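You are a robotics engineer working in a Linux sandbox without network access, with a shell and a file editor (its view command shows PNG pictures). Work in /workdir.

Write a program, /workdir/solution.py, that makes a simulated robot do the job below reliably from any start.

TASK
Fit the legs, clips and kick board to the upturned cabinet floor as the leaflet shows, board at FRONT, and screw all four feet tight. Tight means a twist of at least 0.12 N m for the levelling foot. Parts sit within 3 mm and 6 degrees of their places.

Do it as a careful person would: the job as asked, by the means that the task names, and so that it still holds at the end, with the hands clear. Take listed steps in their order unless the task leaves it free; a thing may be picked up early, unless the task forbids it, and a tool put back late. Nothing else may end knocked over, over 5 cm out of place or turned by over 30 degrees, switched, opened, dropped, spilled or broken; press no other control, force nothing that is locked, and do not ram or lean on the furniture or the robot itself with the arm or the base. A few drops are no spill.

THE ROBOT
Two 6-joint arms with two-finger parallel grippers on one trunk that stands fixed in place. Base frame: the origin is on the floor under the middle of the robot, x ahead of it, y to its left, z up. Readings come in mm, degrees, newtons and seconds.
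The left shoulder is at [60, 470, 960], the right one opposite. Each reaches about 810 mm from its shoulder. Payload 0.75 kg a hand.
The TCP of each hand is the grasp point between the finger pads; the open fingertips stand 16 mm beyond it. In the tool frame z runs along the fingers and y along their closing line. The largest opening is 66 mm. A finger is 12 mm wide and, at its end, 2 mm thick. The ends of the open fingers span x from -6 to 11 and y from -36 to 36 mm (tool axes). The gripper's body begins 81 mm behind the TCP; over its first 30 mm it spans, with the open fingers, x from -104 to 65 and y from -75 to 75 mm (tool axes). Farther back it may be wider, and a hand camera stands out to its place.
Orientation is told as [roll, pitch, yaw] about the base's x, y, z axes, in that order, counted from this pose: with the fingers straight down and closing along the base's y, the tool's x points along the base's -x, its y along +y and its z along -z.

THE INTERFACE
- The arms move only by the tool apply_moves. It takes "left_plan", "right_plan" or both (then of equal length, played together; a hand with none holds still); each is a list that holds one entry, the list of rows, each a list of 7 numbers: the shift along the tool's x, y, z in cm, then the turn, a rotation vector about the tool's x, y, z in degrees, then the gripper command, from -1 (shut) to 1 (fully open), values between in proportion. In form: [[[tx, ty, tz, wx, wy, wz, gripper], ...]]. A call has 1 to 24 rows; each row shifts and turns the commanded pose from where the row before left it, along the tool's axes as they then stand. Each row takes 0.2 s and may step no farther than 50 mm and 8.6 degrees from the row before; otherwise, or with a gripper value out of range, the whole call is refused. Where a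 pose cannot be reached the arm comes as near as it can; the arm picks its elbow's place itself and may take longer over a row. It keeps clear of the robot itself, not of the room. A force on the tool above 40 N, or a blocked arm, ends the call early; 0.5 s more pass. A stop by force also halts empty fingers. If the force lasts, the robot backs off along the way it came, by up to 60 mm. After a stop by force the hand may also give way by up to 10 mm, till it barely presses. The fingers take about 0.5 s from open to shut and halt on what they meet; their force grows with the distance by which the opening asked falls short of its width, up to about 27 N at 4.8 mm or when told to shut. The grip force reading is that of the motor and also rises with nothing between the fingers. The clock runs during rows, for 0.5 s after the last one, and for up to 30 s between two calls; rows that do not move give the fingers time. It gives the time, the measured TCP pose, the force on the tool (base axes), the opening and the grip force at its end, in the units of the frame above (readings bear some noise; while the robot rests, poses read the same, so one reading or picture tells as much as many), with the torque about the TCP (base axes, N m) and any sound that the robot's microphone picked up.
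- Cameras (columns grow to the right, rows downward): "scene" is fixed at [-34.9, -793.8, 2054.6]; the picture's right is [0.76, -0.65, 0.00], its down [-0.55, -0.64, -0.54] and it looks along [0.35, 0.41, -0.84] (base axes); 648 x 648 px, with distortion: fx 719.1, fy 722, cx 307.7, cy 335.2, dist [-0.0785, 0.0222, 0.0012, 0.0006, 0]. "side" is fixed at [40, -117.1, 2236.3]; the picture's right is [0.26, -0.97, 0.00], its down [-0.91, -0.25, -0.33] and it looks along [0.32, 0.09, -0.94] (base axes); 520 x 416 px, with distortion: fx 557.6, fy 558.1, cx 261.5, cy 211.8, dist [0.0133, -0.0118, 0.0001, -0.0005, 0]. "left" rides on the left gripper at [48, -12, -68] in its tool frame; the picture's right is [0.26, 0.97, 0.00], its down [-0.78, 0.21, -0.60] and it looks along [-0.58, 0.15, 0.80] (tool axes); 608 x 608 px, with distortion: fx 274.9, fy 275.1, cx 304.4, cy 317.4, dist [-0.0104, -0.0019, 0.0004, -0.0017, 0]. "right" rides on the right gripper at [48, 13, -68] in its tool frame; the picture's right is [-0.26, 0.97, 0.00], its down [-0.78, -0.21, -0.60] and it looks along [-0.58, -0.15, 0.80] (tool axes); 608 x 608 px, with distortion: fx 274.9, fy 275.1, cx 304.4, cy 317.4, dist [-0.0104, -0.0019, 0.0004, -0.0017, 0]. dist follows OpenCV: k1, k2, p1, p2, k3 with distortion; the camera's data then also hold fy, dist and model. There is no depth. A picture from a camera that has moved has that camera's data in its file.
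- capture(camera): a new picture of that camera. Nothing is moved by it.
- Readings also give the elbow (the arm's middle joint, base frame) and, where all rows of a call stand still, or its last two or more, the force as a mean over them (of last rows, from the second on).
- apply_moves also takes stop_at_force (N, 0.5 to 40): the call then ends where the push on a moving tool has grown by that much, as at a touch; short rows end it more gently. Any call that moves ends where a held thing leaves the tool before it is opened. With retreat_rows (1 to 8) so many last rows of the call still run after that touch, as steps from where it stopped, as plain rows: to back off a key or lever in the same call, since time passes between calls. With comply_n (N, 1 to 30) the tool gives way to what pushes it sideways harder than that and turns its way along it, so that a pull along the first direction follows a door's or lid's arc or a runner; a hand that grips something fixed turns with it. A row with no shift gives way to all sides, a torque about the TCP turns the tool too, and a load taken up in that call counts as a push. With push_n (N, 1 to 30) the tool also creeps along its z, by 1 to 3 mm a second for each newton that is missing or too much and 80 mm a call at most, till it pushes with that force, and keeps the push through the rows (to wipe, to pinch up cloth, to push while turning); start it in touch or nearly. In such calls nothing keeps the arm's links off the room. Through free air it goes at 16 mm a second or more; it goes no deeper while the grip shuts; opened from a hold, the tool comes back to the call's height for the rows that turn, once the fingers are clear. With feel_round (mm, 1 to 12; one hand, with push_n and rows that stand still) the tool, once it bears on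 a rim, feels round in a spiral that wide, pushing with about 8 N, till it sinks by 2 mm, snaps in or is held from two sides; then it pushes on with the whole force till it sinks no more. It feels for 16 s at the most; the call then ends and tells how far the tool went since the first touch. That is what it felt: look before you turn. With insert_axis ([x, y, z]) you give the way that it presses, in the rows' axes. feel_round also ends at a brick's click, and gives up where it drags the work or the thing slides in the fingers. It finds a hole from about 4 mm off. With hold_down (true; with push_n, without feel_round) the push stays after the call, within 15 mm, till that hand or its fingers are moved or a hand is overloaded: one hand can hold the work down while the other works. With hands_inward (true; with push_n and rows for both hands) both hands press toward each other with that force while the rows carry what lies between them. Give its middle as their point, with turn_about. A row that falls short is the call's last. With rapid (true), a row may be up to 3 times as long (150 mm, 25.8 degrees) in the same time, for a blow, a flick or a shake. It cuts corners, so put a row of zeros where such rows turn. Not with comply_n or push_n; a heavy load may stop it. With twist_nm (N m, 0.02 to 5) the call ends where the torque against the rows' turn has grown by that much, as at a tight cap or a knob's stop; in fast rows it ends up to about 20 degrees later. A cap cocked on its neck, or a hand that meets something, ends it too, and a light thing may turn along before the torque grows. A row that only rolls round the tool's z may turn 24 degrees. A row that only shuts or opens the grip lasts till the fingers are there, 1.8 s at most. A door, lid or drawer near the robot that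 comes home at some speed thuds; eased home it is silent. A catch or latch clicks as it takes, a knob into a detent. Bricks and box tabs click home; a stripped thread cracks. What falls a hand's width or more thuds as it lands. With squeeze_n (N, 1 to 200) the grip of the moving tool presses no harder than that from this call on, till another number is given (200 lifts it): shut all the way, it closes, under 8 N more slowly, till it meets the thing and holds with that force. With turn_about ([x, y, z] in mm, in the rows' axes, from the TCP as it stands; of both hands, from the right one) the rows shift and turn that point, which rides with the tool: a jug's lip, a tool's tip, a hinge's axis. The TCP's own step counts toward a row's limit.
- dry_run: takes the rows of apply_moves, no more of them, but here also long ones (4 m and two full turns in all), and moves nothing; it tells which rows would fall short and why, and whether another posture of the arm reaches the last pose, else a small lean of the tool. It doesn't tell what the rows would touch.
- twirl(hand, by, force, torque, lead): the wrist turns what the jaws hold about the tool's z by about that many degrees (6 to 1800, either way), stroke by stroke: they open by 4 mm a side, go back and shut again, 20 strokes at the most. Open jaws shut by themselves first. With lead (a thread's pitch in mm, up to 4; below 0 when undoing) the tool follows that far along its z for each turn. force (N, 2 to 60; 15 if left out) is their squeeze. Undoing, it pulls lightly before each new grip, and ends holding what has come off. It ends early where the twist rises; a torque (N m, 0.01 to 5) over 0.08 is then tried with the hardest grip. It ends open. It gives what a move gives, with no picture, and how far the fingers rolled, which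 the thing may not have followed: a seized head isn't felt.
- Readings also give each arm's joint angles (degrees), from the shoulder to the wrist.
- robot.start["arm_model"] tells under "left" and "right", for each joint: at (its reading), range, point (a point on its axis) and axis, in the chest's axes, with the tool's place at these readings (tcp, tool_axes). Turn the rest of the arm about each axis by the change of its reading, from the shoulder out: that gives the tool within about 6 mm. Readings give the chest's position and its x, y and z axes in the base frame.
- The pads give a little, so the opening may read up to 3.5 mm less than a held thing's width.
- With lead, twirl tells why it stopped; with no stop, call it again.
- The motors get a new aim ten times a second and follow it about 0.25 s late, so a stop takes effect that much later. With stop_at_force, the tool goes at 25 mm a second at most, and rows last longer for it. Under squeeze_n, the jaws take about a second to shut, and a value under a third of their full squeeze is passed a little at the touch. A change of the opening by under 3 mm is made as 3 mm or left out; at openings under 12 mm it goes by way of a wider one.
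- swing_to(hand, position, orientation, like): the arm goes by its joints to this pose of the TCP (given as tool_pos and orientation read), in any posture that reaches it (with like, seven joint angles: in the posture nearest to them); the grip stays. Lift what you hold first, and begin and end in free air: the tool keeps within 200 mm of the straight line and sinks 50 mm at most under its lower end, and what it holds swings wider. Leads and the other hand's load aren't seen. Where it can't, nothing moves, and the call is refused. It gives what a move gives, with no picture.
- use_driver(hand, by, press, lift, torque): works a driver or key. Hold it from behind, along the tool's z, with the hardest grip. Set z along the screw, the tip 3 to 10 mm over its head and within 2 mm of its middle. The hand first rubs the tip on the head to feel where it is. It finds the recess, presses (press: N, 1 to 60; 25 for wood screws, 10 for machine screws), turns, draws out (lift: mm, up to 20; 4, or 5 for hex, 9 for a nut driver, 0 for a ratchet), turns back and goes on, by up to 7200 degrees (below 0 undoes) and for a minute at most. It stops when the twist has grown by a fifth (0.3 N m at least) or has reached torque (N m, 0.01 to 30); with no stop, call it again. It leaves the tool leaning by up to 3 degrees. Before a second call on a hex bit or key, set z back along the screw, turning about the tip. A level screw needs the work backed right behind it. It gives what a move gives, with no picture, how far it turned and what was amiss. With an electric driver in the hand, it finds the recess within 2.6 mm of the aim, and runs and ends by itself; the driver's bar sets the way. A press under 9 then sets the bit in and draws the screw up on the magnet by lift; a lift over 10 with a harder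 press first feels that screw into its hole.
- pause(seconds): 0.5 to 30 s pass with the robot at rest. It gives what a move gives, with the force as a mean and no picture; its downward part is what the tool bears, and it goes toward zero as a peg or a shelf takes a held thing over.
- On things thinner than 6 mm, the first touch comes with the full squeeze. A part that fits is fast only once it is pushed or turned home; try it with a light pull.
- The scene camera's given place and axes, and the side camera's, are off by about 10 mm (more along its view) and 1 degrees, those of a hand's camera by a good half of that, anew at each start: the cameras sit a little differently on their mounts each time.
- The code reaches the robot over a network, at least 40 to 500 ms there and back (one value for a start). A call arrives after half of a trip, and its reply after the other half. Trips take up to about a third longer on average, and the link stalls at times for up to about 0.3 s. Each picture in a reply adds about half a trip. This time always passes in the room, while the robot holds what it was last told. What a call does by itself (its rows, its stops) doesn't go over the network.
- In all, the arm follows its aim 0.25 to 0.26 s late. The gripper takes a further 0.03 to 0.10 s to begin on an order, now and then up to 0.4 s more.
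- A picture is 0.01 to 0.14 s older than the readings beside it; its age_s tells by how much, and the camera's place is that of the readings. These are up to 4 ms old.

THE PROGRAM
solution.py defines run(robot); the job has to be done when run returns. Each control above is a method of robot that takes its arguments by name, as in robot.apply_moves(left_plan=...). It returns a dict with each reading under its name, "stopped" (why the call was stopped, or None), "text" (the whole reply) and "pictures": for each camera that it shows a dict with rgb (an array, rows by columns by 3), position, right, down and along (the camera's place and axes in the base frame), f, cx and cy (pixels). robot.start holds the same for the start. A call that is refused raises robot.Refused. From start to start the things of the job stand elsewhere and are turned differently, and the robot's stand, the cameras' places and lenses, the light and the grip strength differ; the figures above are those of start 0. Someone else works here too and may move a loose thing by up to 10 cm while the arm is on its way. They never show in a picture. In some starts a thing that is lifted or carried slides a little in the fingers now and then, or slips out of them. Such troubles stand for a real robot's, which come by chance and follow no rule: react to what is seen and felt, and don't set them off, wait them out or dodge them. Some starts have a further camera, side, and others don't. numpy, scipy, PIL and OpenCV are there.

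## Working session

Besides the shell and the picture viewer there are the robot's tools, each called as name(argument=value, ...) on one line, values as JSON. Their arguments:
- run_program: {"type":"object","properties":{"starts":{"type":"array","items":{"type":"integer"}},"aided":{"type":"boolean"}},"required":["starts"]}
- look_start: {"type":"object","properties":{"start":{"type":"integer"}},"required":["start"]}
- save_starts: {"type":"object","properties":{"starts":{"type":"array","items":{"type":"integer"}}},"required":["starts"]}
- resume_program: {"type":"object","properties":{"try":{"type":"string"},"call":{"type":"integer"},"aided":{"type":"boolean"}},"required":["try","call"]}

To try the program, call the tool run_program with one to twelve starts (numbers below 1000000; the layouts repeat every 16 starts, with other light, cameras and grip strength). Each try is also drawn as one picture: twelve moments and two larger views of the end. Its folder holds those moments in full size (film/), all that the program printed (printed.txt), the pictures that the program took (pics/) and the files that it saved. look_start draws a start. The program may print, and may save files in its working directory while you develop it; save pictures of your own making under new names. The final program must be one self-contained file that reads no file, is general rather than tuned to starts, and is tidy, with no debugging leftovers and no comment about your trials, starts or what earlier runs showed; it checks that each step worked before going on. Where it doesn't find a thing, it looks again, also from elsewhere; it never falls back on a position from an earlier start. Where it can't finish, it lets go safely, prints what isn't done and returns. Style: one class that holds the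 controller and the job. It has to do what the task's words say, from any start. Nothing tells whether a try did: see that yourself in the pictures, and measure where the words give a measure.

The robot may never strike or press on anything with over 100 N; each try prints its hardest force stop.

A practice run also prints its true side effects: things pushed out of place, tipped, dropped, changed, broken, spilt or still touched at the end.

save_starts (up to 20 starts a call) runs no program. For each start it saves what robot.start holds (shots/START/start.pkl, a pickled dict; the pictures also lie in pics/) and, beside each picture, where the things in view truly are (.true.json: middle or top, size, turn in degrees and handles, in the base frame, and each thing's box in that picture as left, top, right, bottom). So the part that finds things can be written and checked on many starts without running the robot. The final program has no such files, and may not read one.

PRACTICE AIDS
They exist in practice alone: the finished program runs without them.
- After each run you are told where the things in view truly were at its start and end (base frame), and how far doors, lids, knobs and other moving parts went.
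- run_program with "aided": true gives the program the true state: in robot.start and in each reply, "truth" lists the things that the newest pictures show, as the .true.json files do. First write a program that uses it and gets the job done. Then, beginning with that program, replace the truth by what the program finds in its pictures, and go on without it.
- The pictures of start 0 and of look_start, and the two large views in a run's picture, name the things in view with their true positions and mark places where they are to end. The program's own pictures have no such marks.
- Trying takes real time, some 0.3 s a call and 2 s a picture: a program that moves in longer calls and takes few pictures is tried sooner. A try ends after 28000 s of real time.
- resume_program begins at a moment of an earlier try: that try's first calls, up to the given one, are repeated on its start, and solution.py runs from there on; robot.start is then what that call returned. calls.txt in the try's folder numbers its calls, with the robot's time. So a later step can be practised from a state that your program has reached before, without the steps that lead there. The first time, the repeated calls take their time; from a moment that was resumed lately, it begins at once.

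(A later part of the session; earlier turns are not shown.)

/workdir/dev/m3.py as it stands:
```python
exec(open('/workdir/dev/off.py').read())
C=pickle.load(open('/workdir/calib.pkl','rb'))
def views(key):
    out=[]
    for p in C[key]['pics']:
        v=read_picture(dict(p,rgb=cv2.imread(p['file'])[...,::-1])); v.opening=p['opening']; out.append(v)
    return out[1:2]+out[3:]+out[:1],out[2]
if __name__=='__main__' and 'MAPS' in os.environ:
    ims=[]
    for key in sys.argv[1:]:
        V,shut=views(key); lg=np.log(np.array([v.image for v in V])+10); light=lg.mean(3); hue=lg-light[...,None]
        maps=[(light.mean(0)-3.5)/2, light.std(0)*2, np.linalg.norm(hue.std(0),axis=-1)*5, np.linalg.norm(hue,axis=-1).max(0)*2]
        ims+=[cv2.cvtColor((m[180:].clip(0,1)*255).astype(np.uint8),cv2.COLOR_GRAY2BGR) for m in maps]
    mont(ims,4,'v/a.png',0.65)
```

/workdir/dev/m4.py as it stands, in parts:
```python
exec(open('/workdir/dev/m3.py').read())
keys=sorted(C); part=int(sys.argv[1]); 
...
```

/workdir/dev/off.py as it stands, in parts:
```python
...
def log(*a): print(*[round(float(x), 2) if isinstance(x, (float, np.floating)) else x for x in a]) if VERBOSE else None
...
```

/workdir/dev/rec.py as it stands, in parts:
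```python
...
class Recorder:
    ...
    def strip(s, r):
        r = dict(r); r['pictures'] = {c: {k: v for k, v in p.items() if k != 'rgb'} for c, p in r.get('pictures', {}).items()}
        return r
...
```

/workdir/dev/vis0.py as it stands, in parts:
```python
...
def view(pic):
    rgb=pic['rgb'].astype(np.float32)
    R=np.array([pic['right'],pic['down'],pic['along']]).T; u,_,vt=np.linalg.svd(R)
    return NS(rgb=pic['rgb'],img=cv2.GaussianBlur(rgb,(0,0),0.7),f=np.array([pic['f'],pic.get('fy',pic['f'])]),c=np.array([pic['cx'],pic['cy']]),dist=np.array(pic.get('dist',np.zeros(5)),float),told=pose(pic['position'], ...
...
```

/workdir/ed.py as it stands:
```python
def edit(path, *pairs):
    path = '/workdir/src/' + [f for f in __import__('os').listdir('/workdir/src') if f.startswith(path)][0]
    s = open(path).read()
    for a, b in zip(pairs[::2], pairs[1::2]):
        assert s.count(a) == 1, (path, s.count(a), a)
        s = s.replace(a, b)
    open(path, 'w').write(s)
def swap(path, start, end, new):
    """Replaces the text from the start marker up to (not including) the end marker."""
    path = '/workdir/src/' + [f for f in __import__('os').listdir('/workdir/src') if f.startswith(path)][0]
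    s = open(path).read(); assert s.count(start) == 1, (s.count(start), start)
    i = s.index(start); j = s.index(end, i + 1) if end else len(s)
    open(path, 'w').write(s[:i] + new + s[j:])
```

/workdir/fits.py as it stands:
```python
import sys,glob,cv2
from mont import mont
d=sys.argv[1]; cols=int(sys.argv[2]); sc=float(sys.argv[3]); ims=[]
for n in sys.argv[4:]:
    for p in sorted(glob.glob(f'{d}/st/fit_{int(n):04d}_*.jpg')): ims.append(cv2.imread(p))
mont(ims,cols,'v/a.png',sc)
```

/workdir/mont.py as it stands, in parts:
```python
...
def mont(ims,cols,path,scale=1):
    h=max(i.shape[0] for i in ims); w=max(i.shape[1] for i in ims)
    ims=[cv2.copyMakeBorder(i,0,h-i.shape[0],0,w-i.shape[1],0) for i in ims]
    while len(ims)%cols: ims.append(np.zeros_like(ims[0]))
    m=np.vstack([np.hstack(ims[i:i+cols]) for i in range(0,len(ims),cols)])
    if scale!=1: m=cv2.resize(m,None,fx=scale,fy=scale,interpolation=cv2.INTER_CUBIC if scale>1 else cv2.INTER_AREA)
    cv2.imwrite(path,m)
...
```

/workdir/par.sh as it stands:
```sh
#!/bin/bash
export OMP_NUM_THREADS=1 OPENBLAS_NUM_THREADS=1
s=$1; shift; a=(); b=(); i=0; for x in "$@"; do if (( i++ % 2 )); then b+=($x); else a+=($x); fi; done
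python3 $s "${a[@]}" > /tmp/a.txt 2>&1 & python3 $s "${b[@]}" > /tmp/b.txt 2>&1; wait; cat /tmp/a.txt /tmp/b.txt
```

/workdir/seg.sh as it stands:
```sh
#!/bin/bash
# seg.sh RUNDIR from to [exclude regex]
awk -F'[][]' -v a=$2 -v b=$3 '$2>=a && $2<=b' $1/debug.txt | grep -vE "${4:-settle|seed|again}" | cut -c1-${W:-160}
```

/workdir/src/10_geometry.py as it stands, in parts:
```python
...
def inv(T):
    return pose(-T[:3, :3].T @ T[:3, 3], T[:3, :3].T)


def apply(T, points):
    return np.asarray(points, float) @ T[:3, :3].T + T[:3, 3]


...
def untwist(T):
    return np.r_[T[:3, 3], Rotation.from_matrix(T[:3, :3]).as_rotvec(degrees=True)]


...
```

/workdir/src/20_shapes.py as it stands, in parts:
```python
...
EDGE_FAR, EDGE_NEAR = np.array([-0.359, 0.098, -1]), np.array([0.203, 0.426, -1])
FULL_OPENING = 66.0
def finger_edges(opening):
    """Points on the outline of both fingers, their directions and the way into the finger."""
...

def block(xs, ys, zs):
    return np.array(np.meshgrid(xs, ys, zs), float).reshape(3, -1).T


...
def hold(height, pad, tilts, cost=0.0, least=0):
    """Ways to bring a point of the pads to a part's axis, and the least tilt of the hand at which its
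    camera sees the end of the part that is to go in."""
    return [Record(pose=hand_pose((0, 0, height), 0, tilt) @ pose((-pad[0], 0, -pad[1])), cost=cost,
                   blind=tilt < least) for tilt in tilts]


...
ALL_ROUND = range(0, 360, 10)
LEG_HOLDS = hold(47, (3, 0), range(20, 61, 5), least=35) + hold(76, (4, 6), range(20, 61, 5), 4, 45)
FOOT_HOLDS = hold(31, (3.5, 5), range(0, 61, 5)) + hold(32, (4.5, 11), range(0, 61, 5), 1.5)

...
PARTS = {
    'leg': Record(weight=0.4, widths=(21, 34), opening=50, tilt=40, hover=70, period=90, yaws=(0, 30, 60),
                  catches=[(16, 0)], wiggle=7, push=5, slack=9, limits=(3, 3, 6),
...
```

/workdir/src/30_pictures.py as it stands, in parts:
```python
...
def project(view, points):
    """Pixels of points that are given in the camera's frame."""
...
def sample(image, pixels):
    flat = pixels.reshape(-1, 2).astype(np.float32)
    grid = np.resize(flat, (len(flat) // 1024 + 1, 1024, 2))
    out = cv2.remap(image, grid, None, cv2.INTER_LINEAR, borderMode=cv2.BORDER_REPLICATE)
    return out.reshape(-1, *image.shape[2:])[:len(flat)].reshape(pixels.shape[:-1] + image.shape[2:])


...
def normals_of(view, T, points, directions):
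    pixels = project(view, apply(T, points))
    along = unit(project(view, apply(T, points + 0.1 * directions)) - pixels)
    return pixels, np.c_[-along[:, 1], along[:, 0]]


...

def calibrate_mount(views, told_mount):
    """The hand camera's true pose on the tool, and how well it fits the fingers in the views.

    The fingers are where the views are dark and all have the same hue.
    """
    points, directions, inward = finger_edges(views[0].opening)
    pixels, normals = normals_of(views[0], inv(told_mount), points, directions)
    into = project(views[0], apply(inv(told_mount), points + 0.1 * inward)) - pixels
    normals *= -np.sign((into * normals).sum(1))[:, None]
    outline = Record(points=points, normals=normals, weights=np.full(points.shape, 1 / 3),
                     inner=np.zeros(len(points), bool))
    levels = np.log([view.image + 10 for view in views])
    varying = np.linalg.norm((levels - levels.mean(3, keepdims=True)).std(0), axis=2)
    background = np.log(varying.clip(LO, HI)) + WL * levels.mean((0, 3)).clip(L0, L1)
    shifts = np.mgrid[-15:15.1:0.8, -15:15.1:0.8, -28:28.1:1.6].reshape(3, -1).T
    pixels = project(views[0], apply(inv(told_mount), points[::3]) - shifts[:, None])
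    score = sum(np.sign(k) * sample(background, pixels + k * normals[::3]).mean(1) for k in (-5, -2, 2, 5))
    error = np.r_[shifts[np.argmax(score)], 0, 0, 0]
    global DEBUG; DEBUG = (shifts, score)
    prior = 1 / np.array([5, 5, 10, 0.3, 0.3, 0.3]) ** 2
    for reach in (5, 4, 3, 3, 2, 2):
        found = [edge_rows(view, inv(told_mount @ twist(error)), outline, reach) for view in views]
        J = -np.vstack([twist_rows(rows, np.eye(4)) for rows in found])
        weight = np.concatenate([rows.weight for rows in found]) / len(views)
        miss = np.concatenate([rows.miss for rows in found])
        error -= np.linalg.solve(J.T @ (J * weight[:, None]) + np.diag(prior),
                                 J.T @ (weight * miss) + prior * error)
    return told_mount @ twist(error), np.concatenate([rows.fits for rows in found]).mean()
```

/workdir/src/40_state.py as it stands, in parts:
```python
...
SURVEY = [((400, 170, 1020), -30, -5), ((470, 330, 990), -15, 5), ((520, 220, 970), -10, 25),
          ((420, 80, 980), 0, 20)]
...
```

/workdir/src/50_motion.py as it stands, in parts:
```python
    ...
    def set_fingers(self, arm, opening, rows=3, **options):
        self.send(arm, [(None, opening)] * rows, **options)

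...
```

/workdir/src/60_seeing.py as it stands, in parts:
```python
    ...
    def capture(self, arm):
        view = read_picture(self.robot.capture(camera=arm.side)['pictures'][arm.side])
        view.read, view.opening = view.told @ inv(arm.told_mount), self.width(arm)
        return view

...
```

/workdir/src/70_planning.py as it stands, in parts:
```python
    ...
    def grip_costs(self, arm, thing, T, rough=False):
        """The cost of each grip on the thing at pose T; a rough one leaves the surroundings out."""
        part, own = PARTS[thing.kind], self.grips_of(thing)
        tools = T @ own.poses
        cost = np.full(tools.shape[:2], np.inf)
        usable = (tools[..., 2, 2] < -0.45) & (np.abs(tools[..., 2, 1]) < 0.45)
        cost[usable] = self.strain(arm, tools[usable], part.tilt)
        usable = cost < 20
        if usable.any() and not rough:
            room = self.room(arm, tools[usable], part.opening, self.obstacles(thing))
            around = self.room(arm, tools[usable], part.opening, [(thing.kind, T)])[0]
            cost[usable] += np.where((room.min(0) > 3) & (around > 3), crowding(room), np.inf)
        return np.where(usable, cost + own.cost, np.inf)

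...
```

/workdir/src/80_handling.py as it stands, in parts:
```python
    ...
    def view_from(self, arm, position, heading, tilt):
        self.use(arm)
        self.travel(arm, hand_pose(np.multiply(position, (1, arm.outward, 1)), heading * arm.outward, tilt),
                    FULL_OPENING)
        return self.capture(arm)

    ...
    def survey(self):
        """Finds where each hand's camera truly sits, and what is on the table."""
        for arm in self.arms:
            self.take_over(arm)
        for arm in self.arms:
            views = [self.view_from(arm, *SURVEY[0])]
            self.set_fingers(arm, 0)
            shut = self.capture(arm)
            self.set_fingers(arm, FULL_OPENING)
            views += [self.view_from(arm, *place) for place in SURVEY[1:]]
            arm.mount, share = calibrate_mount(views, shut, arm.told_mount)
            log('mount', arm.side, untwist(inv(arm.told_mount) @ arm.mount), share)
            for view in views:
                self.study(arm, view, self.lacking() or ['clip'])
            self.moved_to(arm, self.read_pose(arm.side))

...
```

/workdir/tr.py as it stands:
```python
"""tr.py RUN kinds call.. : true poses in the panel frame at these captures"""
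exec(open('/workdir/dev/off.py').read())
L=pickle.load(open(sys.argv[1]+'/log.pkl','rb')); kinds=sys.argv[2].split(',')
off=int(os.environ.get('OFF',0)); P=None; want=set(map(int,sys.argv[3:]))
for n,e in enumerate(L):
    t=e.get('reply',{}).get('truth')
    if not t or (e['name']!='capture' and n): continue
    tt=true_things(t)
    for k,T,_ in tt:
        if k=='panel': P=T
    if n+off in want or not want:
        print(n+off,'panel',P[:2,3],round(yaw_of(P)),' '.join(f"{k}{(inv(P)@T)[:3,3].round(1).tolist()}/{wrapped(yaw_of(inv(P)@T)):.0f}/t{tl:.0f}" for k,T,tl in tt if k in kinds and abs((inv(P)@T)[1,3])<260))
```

```bash
cd /workdir; cat > /tmp/p.py <<'EOF'
import re,numpy as np
rows=[]
for l in open('/tmp/m4.txt'):
    p=l.split('|'); key=p[0].split()[0]; g=lambda s:np.array(s[s.index('[')+1:s.index(']')].split(),float)
    ref=g(p[0]) if '[' in p[0] else None; E=[g(x) for x in p[1:]]; Q=[[float(y[1:]) for y in x[x.index(']')+1:].split()] for x in p[1:]]
    rows.append(Q)
    dis=max(np.abs(e-E[2]).max() for e in E)>0.7; off=ref is not None and np.abs(ref-E[2]).max()>1.8
    if dis or off or Q[2][1]<0.8: print(re.sub(' +',' ',l.strip()))
Q=np.array(rows); print(Q.mean(0).round(2),Q.max(0).round(2),Q.min(0).round(2))
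EOF
python3 /tmp/p.py
```

```text
0140:l [-1.5 -5.5 1.1] | [-1.2 -6.2 0.6] c2.5 s0.88 m0.91 | [-1.2 -6.2 0.6] c1.0 s0.88 m0.78 | [-1.2 -6.2 0.6] c1.0 s0.88 m0.78 | [ 2.7 -8. 7.6] c1.7 s0.90 m0.98
0150:l [-2. -5.8 1.2] | [-1.2 -6.2 0.6] c2.5 s0.88 m0.90 | [-1.2 -6.2 0.6] c1.0 s0.88 m0.78 | [-1.2 -6.2 0.6] c1.0 s0.88 m0.79 | [ 2.6 -8. 7.6] c1.7 s0.89 m0.97
01822:l [-4.5 1.2 -1.3] | [-1.6 4.3 -8.6] c1.0 s0.72 m0.95 | [-3.7 1.8 -1.9] c1.5 s0.92 m0.96 | [-3.7 1.8 -1.9] c1.5 s0.92 m0.91 | [-3.7 1.8 -1.9] c0.5 s0.92 m0.76
01824:l [ -1.6 -1. -10.6] | [ 1.2 1.2 -18.5] c1.9 s0.75 m0.99 | [-1.7 -1.6 -9.8] c1.4 s0.91 m0.83 | [-1.7 -1.6 -9.8] c1.6 s0.91 m0.82 | [ 1.8 -3.3 -2.9] c1.1 s0.90 m0.92
01828:l [-1.3 3. 7.1] | [-0.4 2.7 6.8] c2.3 s0.95 m0.96 | [-0.4 2.7 6.8] c0.8 s0.95 m0.81 | [-0.4 2.7 6.8] c0.8 s0.95 m0.80 | [ 3.5 0.7 14.9] c1.0 s0.84 m0.97
01832:l [-2.1 4.2 -2.1] | [ 1.7 10.5 -18.8] c1.7 s0.73 m1.00 | [-3. 4.2 -3.1] c2.6 s0.94 m0.94 | [-3. 4.2 -3.1] c1.4 s0.94 m0.92 | [0.6 2.4 4.3] c1.5 s0.91 m0.94
01935:l [-0.1 -2.7 10.8] | [-0.6 -4. 11.2] c1.7 s0.81 m0.89 | [-0.6 -4. 11.2] c1.1 s0.82 m0.70 | [-0.6 -4. 11.2] c1.1 s0.82 m0.70 | [-1.5 -3.5 9.3] c0.6 s0.75 m0.85
01939:l [ 3.4 -0.7 2.4] | [ 4. 0.5 -0.3] c2.9 s0.96 m0.82 | [ 4. 0.5 -0.3] c2.9 s0.96 m0.74 | [ 4. 0.5 -0.3] c3.0 s0.96 m0.75 | [ 4. 0.5 -0.3] c1.2 s0.96 m0.72
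01621:r [ 3.2 -6.2 10.5] | [ 3.5 -8.1 11.5] c1.1 s0.93 m0.67 | [ 3.5 -8.1 11.5] c1.1 s0.93 m0.71 | [ 3.5 -8.1 11.5] c1.1 s0.93 m0.70 | [ 3.5 -8.1 11.5] c1.5 s0.93 m0.81
01934:r [-1.1 -5.7 1.1] | [-3.2 -5.5 2.8] c1.4 s0.95 m0.90 | [-3.2 -5.5 2.8] c0.5 s0.95 m0.87 | [-3.2 -5.5 2.8] c0.5 s0.95 m0.84 | [-3.2 -5.5 2.8] c0.5 s0.95 m0.90
02049:r [ -2.2 1.9 -12.5] | [ -3.2 2.9 -14.3] c2.6 s0.93 m0.85 | [ -3.2 2.9 -14.3] c0.8 s0.93 m0.78 | [ -3.2 2.9 -14.3] c0.8 s0.93 m0.78 | [ -3.2 2.9 -14.3] c1.0 s0.93 m0.84
[[1.58 0.9  0.84]
 [1.2  0.91 0.79]
 [1.03 0.91 0.77]
 [1.09 0.9  0.84]] [[4.3  0.98 1.  ]
 [2.9  0.98 0.96]
 [3.   0.98 0.92]
 [3.   0.98 0.99]] [[0.2  0.72 0.66]
 [0.2  0.81 0.69]
 [0.2  0.81 0.67]
 [0.1  0.75 0.65]]
```

```bash
cd /workdir; cat > dev/m5.py <<'EOF'
exec(open('/workdir/dev/m3.py').read())
import re
truth={}
for l in open('/tmp/m4.txt'):
    if '|' in l: p=l.split('|'); truth[p[0].split()[0]]=np.array(p[3][p[3].index('[')+1:p[3].index(']')].split(),float)
keys=sorted(C); part=int(sys.argv[1]); R=[]
shifts=np.mgrid[-15:15.1:0.8,-15:15.1:0.8,-28:28.1:1.6].reshape(3,-1).T
for key in keys[part::2]:
    V,shut=views(key); told=C[key]['told']; e=truth[key[:3]+key[9:]]
    points,directions,inward=finger_edges(66.)
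    pixels,normals=normals_of(V[0],inv(told),points,directions)
    into=project(V[0],apply(inv(told),points+0.1*inward))-pixels; normals*=-np.sign((into*normals).sum(1))[:,None]
    near=np.linalg.norm((shifts-e)/(1,1,2),axis=1); use=near<11; sh=shifts[use]; near=near[use]
    pixels=project(V[0],apply(inv(told),points[::3])-sh[:,None]); row=[]
    levels=np.log([v.image+10 for v in V]); hue=levels-levels.mean(3,keepdims=True)
    varying=np.linalg.norm(hue.std(0),axis=2); light=levels.mean((0,3)); top=levels.mean(3).max(0)
    sm=cv2.GaussianBlur(hue.transpose(1,2,0,3).reshape(608,608,-1),(0,0),1.2).reshape(608,608,-1,3); vs=np.linalg.norm(sm.std(2),axis=2)
    g=np.array([np.hypot(*np.gradient(cv2.GaussianBlur(l.mean(2),(0,0),1.2))) for l in levels]); 
    tex=cv2.GaussianBlur(g.max(0)-g.min(0),(0,0),1.5)
    maps=[np.log(varying.clip(.04,.1))+1.5*light.clip(4.3,4.8), np.log(vs.clip(.03,.08))+1.5*light.clip(4.3,4.8), np.log(vs.clip(.03,.08))+2*light.clip(4.2,4.7),np.log(vs.clip(.03,.08))+2*light.clip(4.4,4.9)]
    for m in maps:
        S={k:sample(m,pixels+k*normals[::3]).mean(1) for k in (-8,-5,-2,2,5,8)}
        for ks in ((-5,-2,2,5),(-8,-5,-2,2,5,8),(-2,2),(-2,-2,-2,2,5,8)):
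            sc=sum(np.sign(k)*S[k] for k in ks); row.append(sc[near>4].max()/sc[near<2].max())
    R.append(row)
R=np.array(R); print(R.mean(0).reshape(-1,4).round(2).tolist()); print(R.max(0).reshape(-1,4).round(2).tolist())
EOF
time ./par.sh dev/m5.py 0 1
```

```text
[[0.75, 0.77, 0.74, 0.79], [0.75, 0.78, 0.74, 0.81], [0.76, 0.8, 0.74, 0.81], [0.73, 0.77, 0.71, 0.78]]
[[0.92, 0.91, 0.99, 0.98], [0.93, 0.9, 1.04, 1.0], [0.91, 0.92, 1.04, 0.97], [0.89, 0.86, 0.97, 0.93]]
[[0.73, 0.76, 0.72, 0.75], [0.74, 0.78, 0.73, 0.77], [0.73, 0.77, 0.72, 0.76], [0.76, 0.79, 0.75, 0.78]]
[[0.86, 0.85, 0.94, 0.88], [0.89, 0.91, 0.95, 0.94], [0.88, 0.87, 0.93, 0.91], [0.89, 0.93, 0.93, 0.97]]
real	0m49.507s
user	1m34.642s
sys	0m1.733s
```

```bash
cd /workdir; cat > dev/m6.py <<'EOF'
exec(open('/workdir/dev/m3.py').read())
LO,HI,WL,L0,L1=0.04,0.1,1.5,4.3,4.8
ims=[]; acc=[]
for key in ('020_start49:r','020_start47:r','020_start46:l','020_start51:l'):
    V,shut=views(key); m,share=calibrate_mount(V,C[key]['told']); light=np.log([v.image+10 for v in V]).mean((0,3))
    for side in (1,-1):
        x,z=np.meshgrid(np.arange(-30,30,0.2),np.arange(20,-50,-0.2)); P=np.dstack([x,side*(33+0.098*(16-z)),z])
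        im=sample(light,project(V[0],apply(inv(m),P))); im=cv2.cvtColor((((im-3.3)/1.8).clip(0,1)*255).astype(np.uint8),cv2.COLOR_GRAY2BGR)
        im[::50,::2]=(0,255,255); im[::2,::50]=(0,255,255); ims.append(im)
mont(ims,4,'v/a.png',1.2)
EOF
python3 dev/m6.py
```

```text
(no output)
```

View /workdir/v/a.png

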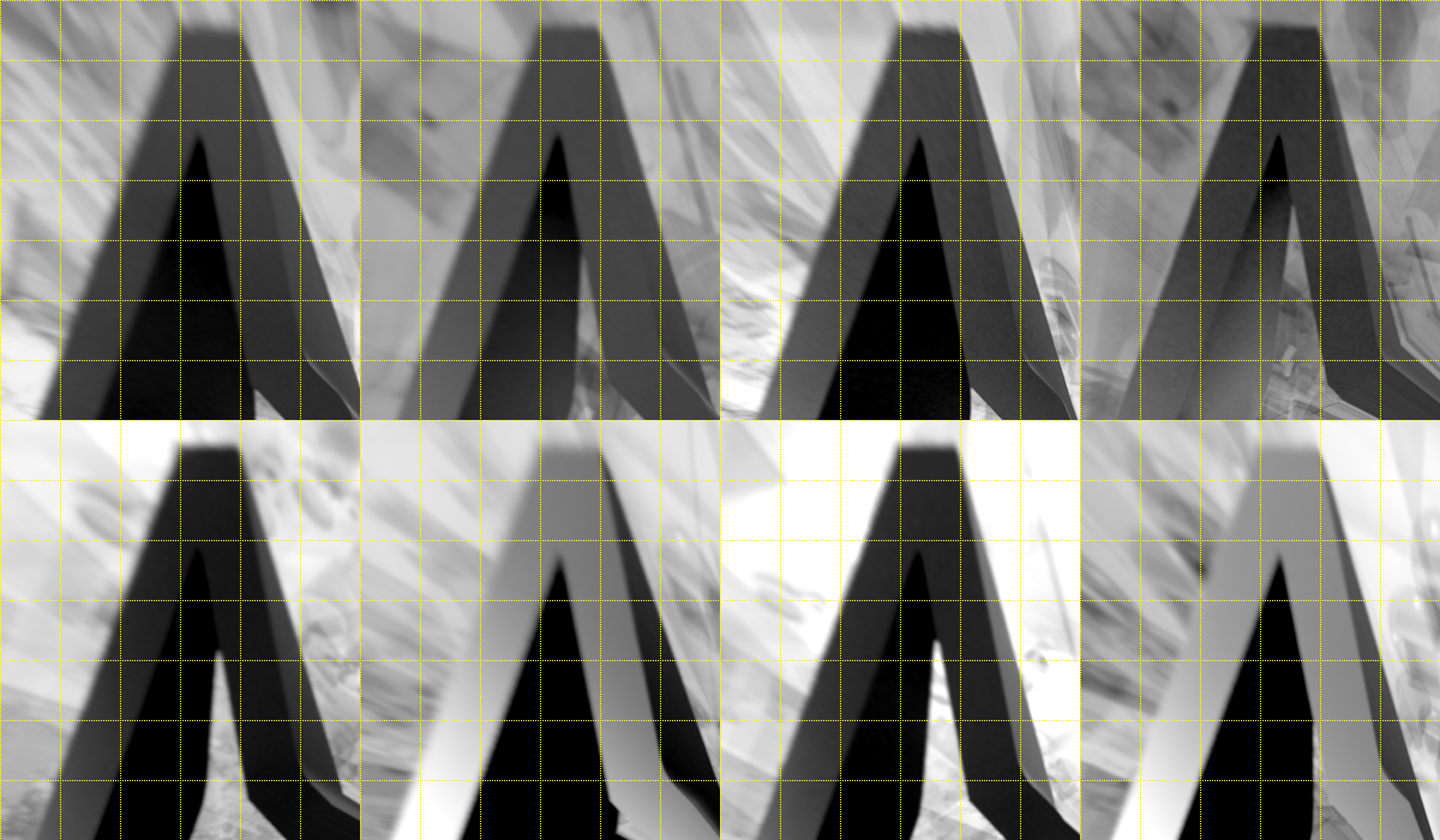

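```bash
cd /workdir; python3 - <<'EOF'
s=open('dev/m5.py').read()
s=s[:s.index("    sm=cv2")]+'''    pair=[sample(light,project(V[0],apply(inv(told),[(3+t*way+k*np.sign(way),side*(34.8+0.098*t),-2.5-t) for side in (1,-1) for way,ts in ((-0.352,(6,9,12,16,20)),(0.207,(6,9,12))) for t in ts])-sh[:,None])) for k in (1.2,-1.2)]
    cut=(pair[0]-pair[1]).clip(-.3,.3).mean(1)
    for m in [np.log(varying.clip(.04,.1))+1.5*light.clip(4.3,4.8), np.log(varying.clip(.04,.1))+2*light.clip(4.4,4.9)]:
        S={k:sample(m,pixels+k*normals[::3]).mean(1) for k in (-5,-2,2,5)}
        for w in (0,3,6,10):
            sc=sum(np.sign(k)*S[k] for k in S)+w*cut; row.append(sc[near>4].max()/sc[near<2].max())
    R.append(row)
R=np.array(R); print(R.mean(0).reshape(-1,4).round(2).tolist()); print(R.max(0).reshape(-1,4).round(2).tolist())
'''
open('dev/m5.py','w').write(s)
EOF
./par.sh dev/m5.py 0 1
```

```text
[[0.75, 0.72, 0.74, 0.75], [0.73, 0.71, 0.72, 0.74]]
[[0.92, 0.86, 0.85, 0.85], [0.89, 0.84, 0.84, 0.84]]
[[0.73, 0.7, 0.72, 0.75], [0.75, 0.71, 0.73, 0.76]]
[[0.86, 0.79, 0.91, 1.02], [0.86, 0.81, 0.92, 1.02]]
```

```bash
cd /workdir; cat > /tmp/e.py <<'EOF'
from ed import *
swap('30', "def calibrate_mount(", "    prior = 1 / np.array", '''def calibrate_mount(views, told_mount):
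    """The hand camera's true pose on the tool, and how well it fits the open fingers in the views.

    Within their outline the views are dark and of one hue, and darker still in their windows.
    """
    points, directions, inward = finger_edges(FULL_OPENING)
    pixels, normals = normals_of(views[0], inv(told_mount), points, directions)
    into = project(views[0], apply(inv(told_mount), points + 0.1 * inward)) - pixels
    normals *= -np.sign((into * normals).sum(1))[:, None]
    outline = Record(points=points, normals=normals, weights=np.full(points.shape, 1 / 3),
                     inner=np.zeros(len(points), bool))
    levels = np.log([view.image + 10 for view in views])
    light, varying = levels.mean((0, 3)), np.linalg.norm((levels - levels.mean(3, keepdims=True)).std(0), axis=2)
    background = np.log(varying.clip(0.04, 0.1)) + 2 * light.clip(4.4, 4.9)
    shifts = np.mgrid[-15:15.1:0.8, -15:15.1:0.8, -28:28.1:1.6].reshape(3, -1).T
    pixels, rim, window = (project(views[0], apply(inv(told_mount), chosen) - shifts[:, None])
                           for chosen in (points[::3], window_edges(1.2), window_edges(-1.2)))
    score = sum(np.sign(k) * sample(background, pixels + k * normals[::3]).mean(1) for k in (-5, -2, 2, 5))
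    score += 3 * (sample(light, rim) - sample(light, window)).clip(-0.3, 0.3).mean(1)
    error = np.r_[shifts[np.argmax(score)], 0, 0, 0]
''')
edit('20', """def block(xs, ys, zs):""", '''def window_edges(outward):
    """Points that far outside the three-cornered window in the pad of each open finger."""
    return np.array([(3 + t * slope + outward * np.sign(slope), side * (34.8 + EDGE_FAR[1] * t), -2.5 - t)
                     for side in (1, -1) for slope, depths in ((-0.352, (6, 9, 12, 16, 20)), (0.207, (6, 9, 12)))
                     for t in depths])


def block(xs, ys, zs):''', "widths=(21, 34), opening=50", "widths=(18, 34), opening=50",
"hold(47, (3, 0), range(20, 61, 5), least=35) + hold(76, (4, 6), range(20, 61, 5), 4, 45)", "hold(47, (3, 0), range(20, 66, 5), least=35) + hold(76, (4, 6), range(20, 66, 5), 4, 45)",
"hold(31, (3.5, 5), range(0, 61, 5)) + hold(32, (4.5, 11), range(0, 61, 5), 1.5)", "hold(31, (3.5, 5), range(0, 66, 5)) + hold(32, (4.5, 11), range(0, 66, 5), 1.5)")
swap('80', "            views = [self.view_from(arm, *SURVEY[0])]", "            log('mount'", """            self.set_fingers(arm, FULL_OPENING)
            first = self.capture(arm)
            views = [self.view_from(arm, *place) for place in SURVEY]
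            arm.mount, share = calibrate_mount(views + [first], arm.told_mount)
""")
edit('70', "usable = (tools[..., 2, 2] < -0.45)", "usable = (tools[..., 2, 2] < -0.4)")
EOF
PYTHONPATH=/workdir python3 /tmp/e.py; cat > dev/m4.py <<'EOF'
exec(open('/workdir/dev/m3.py').read())
truth={}
for l in open('/tmp/m4.txt'):
    if '|' in l: p=l.split('|'); truth[p[0].split()[0]]=np.array(p[3][p[3].index('[')+1:p[3].index(']')].split(),float)
worst=0; shares=[]
for key in sorted(C)[int(sys.argv[1])::2]:
    V,shut=views(key); m,share=calibrate_mount(V,C[key]['told']); e=untwist(inv(C[key]['told'])@m)[:3]
    d=np.abs(e-truth[key[:3]+key[9:]]).max(); worst=max(worst,d); shares.append(share)
    if d>0.4: print(key,e,share)
print(worst,min(shares))
EOF
./par.sh dev/m4.py 0 1; cat dev/t12.py
```

```text
0.21757552125628976 0.812778603268945
0.2118411177376176 0.8117647058823529
exec(open('/workdir/dev/off.py').read())
VERB='v' in sys.argv; sys.argv=[a for a in sys.argv if a!='v']
def log(*a):
    if VERB: print(*[round(x,2) if isinstance(x,float) else x for x in a])
for n in map(int,sys.argv[1:]):
    L=load(f'runs/007_start{n}'); f=Fitter(Fake(L)); V=views_of(f,L); tt=start_truth(n); t0=time.time(); out=''; ims=[]
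    for arm in f.arms:
        vs=V[arm.side]; shut=vs.pop(1)
        arm.mount,sh=calibrate_mount(vs,shut,arm.told_mount)
        for k,v in enumerate(vs):
            f.study(arm,v,[k for k in COUNTS if len(f.all_of(k))<COUNTS[k]]); out+=f'{len(f.things)} '
            log('view',arm.side,k,' '.join(f'{t.kind[0]}:{t.share:.2f}/{t.points}' for t in f.things if t.points)); ims.append(drawn(f,arm,v,1,f'{n} {arm.side}{k}'))
    mont(ims,4,f'v/s{n}.png')
    D=f.pose_of(f.panel)@inv(tt[0][1]) if f.all_of('panel') else np.eye(4)
    for th in f.things:
        c=[untwist(inv(D@T)@f.pose_of(th)) for k,T,_ in tt if k==th.kind]
        if not c: continue
        e=min(c,key=lambda e:np.linalg.norm(e[:3])); per={'leg':90,'foot':0.001}.get(th.kind,360)
        out+=f' {th.kind[0]}{np.linalg.norm(e[:3]):.0f}/{wrapped(e[5],per):.0f}'+('?' if th.doubt else '')
    print(n,f'{time.time()-t0:.0f}s',out,untwist(D)[[0,1,5]],flush=True)
```

```bash
cd /workdir; sed -i 's/vs=V\[arm.side\]; shut=vs.pop(1)/vs=V[arm.side]; shut=vs.pop(1)/; s/calibrate_mount(vs,shut,arm.told_mount)/calibrate_mount(vs+[read_picture(L[0]["reply"]["pictures"][arm.side])],arm.told_mount)/' dev/t12.py; W=190 ./seg.sh runs/020_start50 686 712 'settle|again'; python3 tr.py runs/020_start50 foot 709; python3 fits.py runs/020_start50 2 0.9 703 707 709
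```

```text
[687]   look 687 left 0.6s pa0:1.00/61 bo1:0.74/53 re2:0.86/178 cl4:0.91/65 fo10:0.95/83
[687]    foot 1141.5 [-58.43 104.45  83.22] 0.61 0.95 2 114.13
[688] CHECKPOINT tight_front_left_foot call 688 time 1534.7
[688] plan front right foot [ 644.55 -207.34  749.98] right 1.69 tilt 25.0 z 37.01 None
[691]   look 691 right 1.5s pa0:0.86/109 fo5:0.93/114
[691]    approach [-0.11 -0.01  0.   -0.    0.01  0.01] 16.54
[694]   look 694 right 0.2s pa0:0.76/66 fo5:0.87/110
[701]    width 49.9 21.1
[703]   look 703 right 0.8s pa0:0.77/87 fo5H:0.73/82
[703]        in hand [  18.62    0.37   34.49   53.43 -146.19  -11.2 ]
[703]    like 0.41
[703] CHECKPOINT held_front_right_foot call 703 time 1563.1
[704] !! stopped: stopped in row 15 (right hand): the held thing left the tool; the commanded pose is now the measured one
[705] SETBACK a foot slipped out of the fingers
[707] search ['foot']
[709]     seed foot [ 521. -166.] 0.67 70
[709]     seed foot [ 469.77 -100.48] 0.1 62
[709]     seed foot [ 545.33 -187.33] 0.89 70
[709]     seed foot [ 520.67 -162.67] 0.44 110
[709]     seed foot [ 542. -178.] 0.8 162
[709]     seed foot [ 542. -178.] 0.8 162
[709]     seed foot [ 542. -178.] 0.8 162
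[709]     seed foot [ 469.77 -100.48] 0.13 46
[709]   look 709 right 6.7s pa0:0.96/282 bo1:0.87/70 cl3:0.93/43 cl4:0.97/61 le6:1.00/32 le7:0.48/23 le8:0.86/69 fo9:0.66/58 fo10:0.94/104 fo12:0.80/162
[709] SETBACK no foot can be brought to its place
[711] SETBACK no foot can be brought to its place
709 panel [536.  -8.] -5 foot[-58.4, 105.3, 82.0]/4/t0 foot[87.5, -104.8, 82.0]/-1/t0 foot[-6.0, -161.1, 10.0]/-111/t144 foot[88.2, 105.1, 82.0]/-6/t0
```

View /workdir/v/a.png

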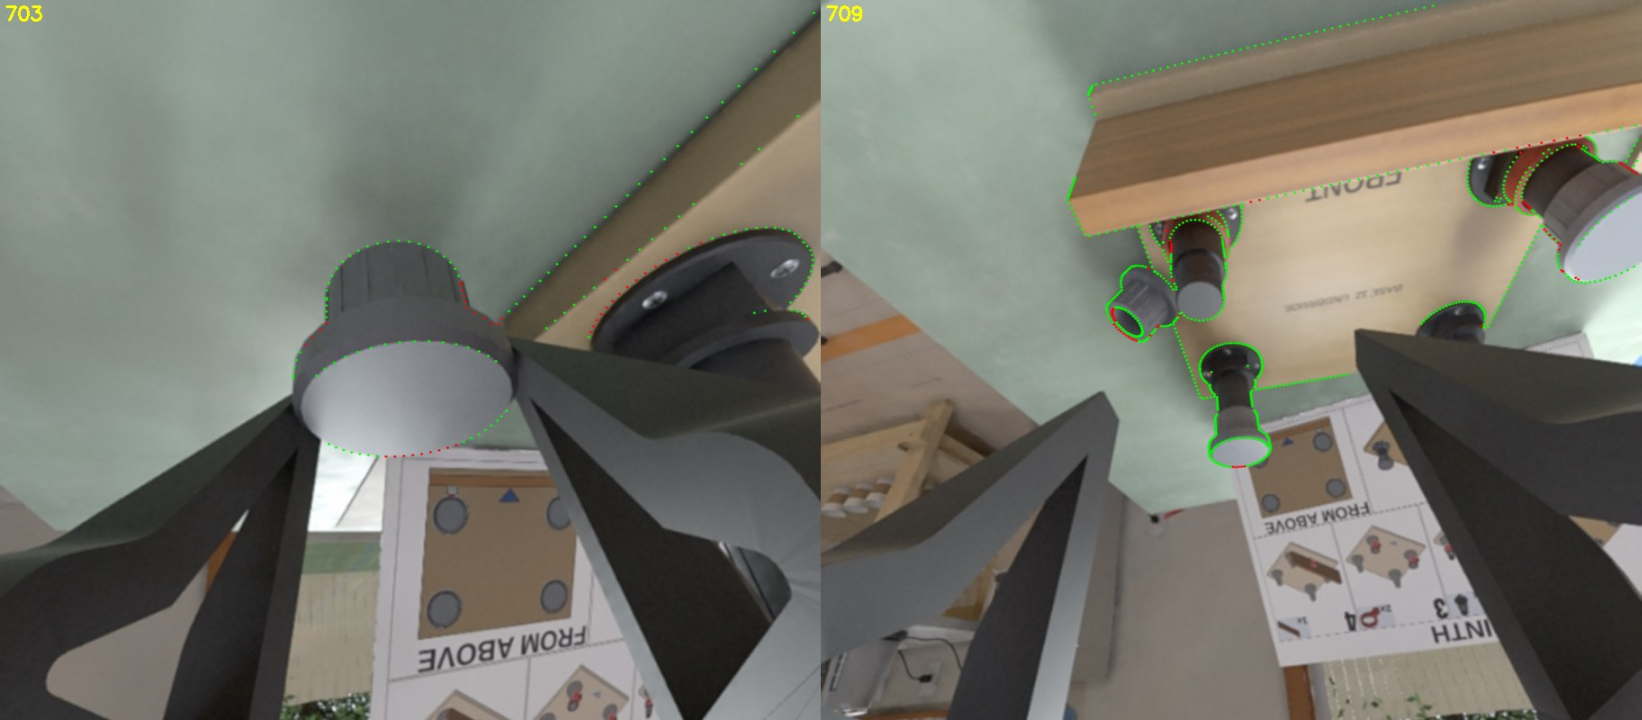

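```bash
cd /workdir && ls && wc -l src/* && cat build.sh
```

```text
__pycache__
an1.py
an2.py
ba2.pkl
build.sh
calib.pkl
cams007.pkl
dev
ed.py
fits.py
geo.pkl
mont.py
mv.py
offs.sh
par.sh
pics
resume.txt
runs
seg.sh
shots
solution.py
src
src_bak1
src_bak_015
src_bak_018
src_bak_020
start0
sum.sh
summ.py
tr.py
v
why.sh
   162 src/10_geometry.py
   281 src/20_shapes.py
   219 src/30_pictures.py
    91 src/32_seeds.py
    23 src/35_routes.py
   203 src/40_state.py
   167 src/50_motion.py
   274 src/60_seeing.py
   172 src/70_planning.py
   409 src/80_handling.py
  2001 total
#!/bin/bash
# build.sh            -> the final program;   build.sh dev/a.py dev/b.py -> with development files appended
cd /workdir; cat src/*.py "$@" > solution.py; python3 -m py_compile solution.py && wc -l solution.py
```

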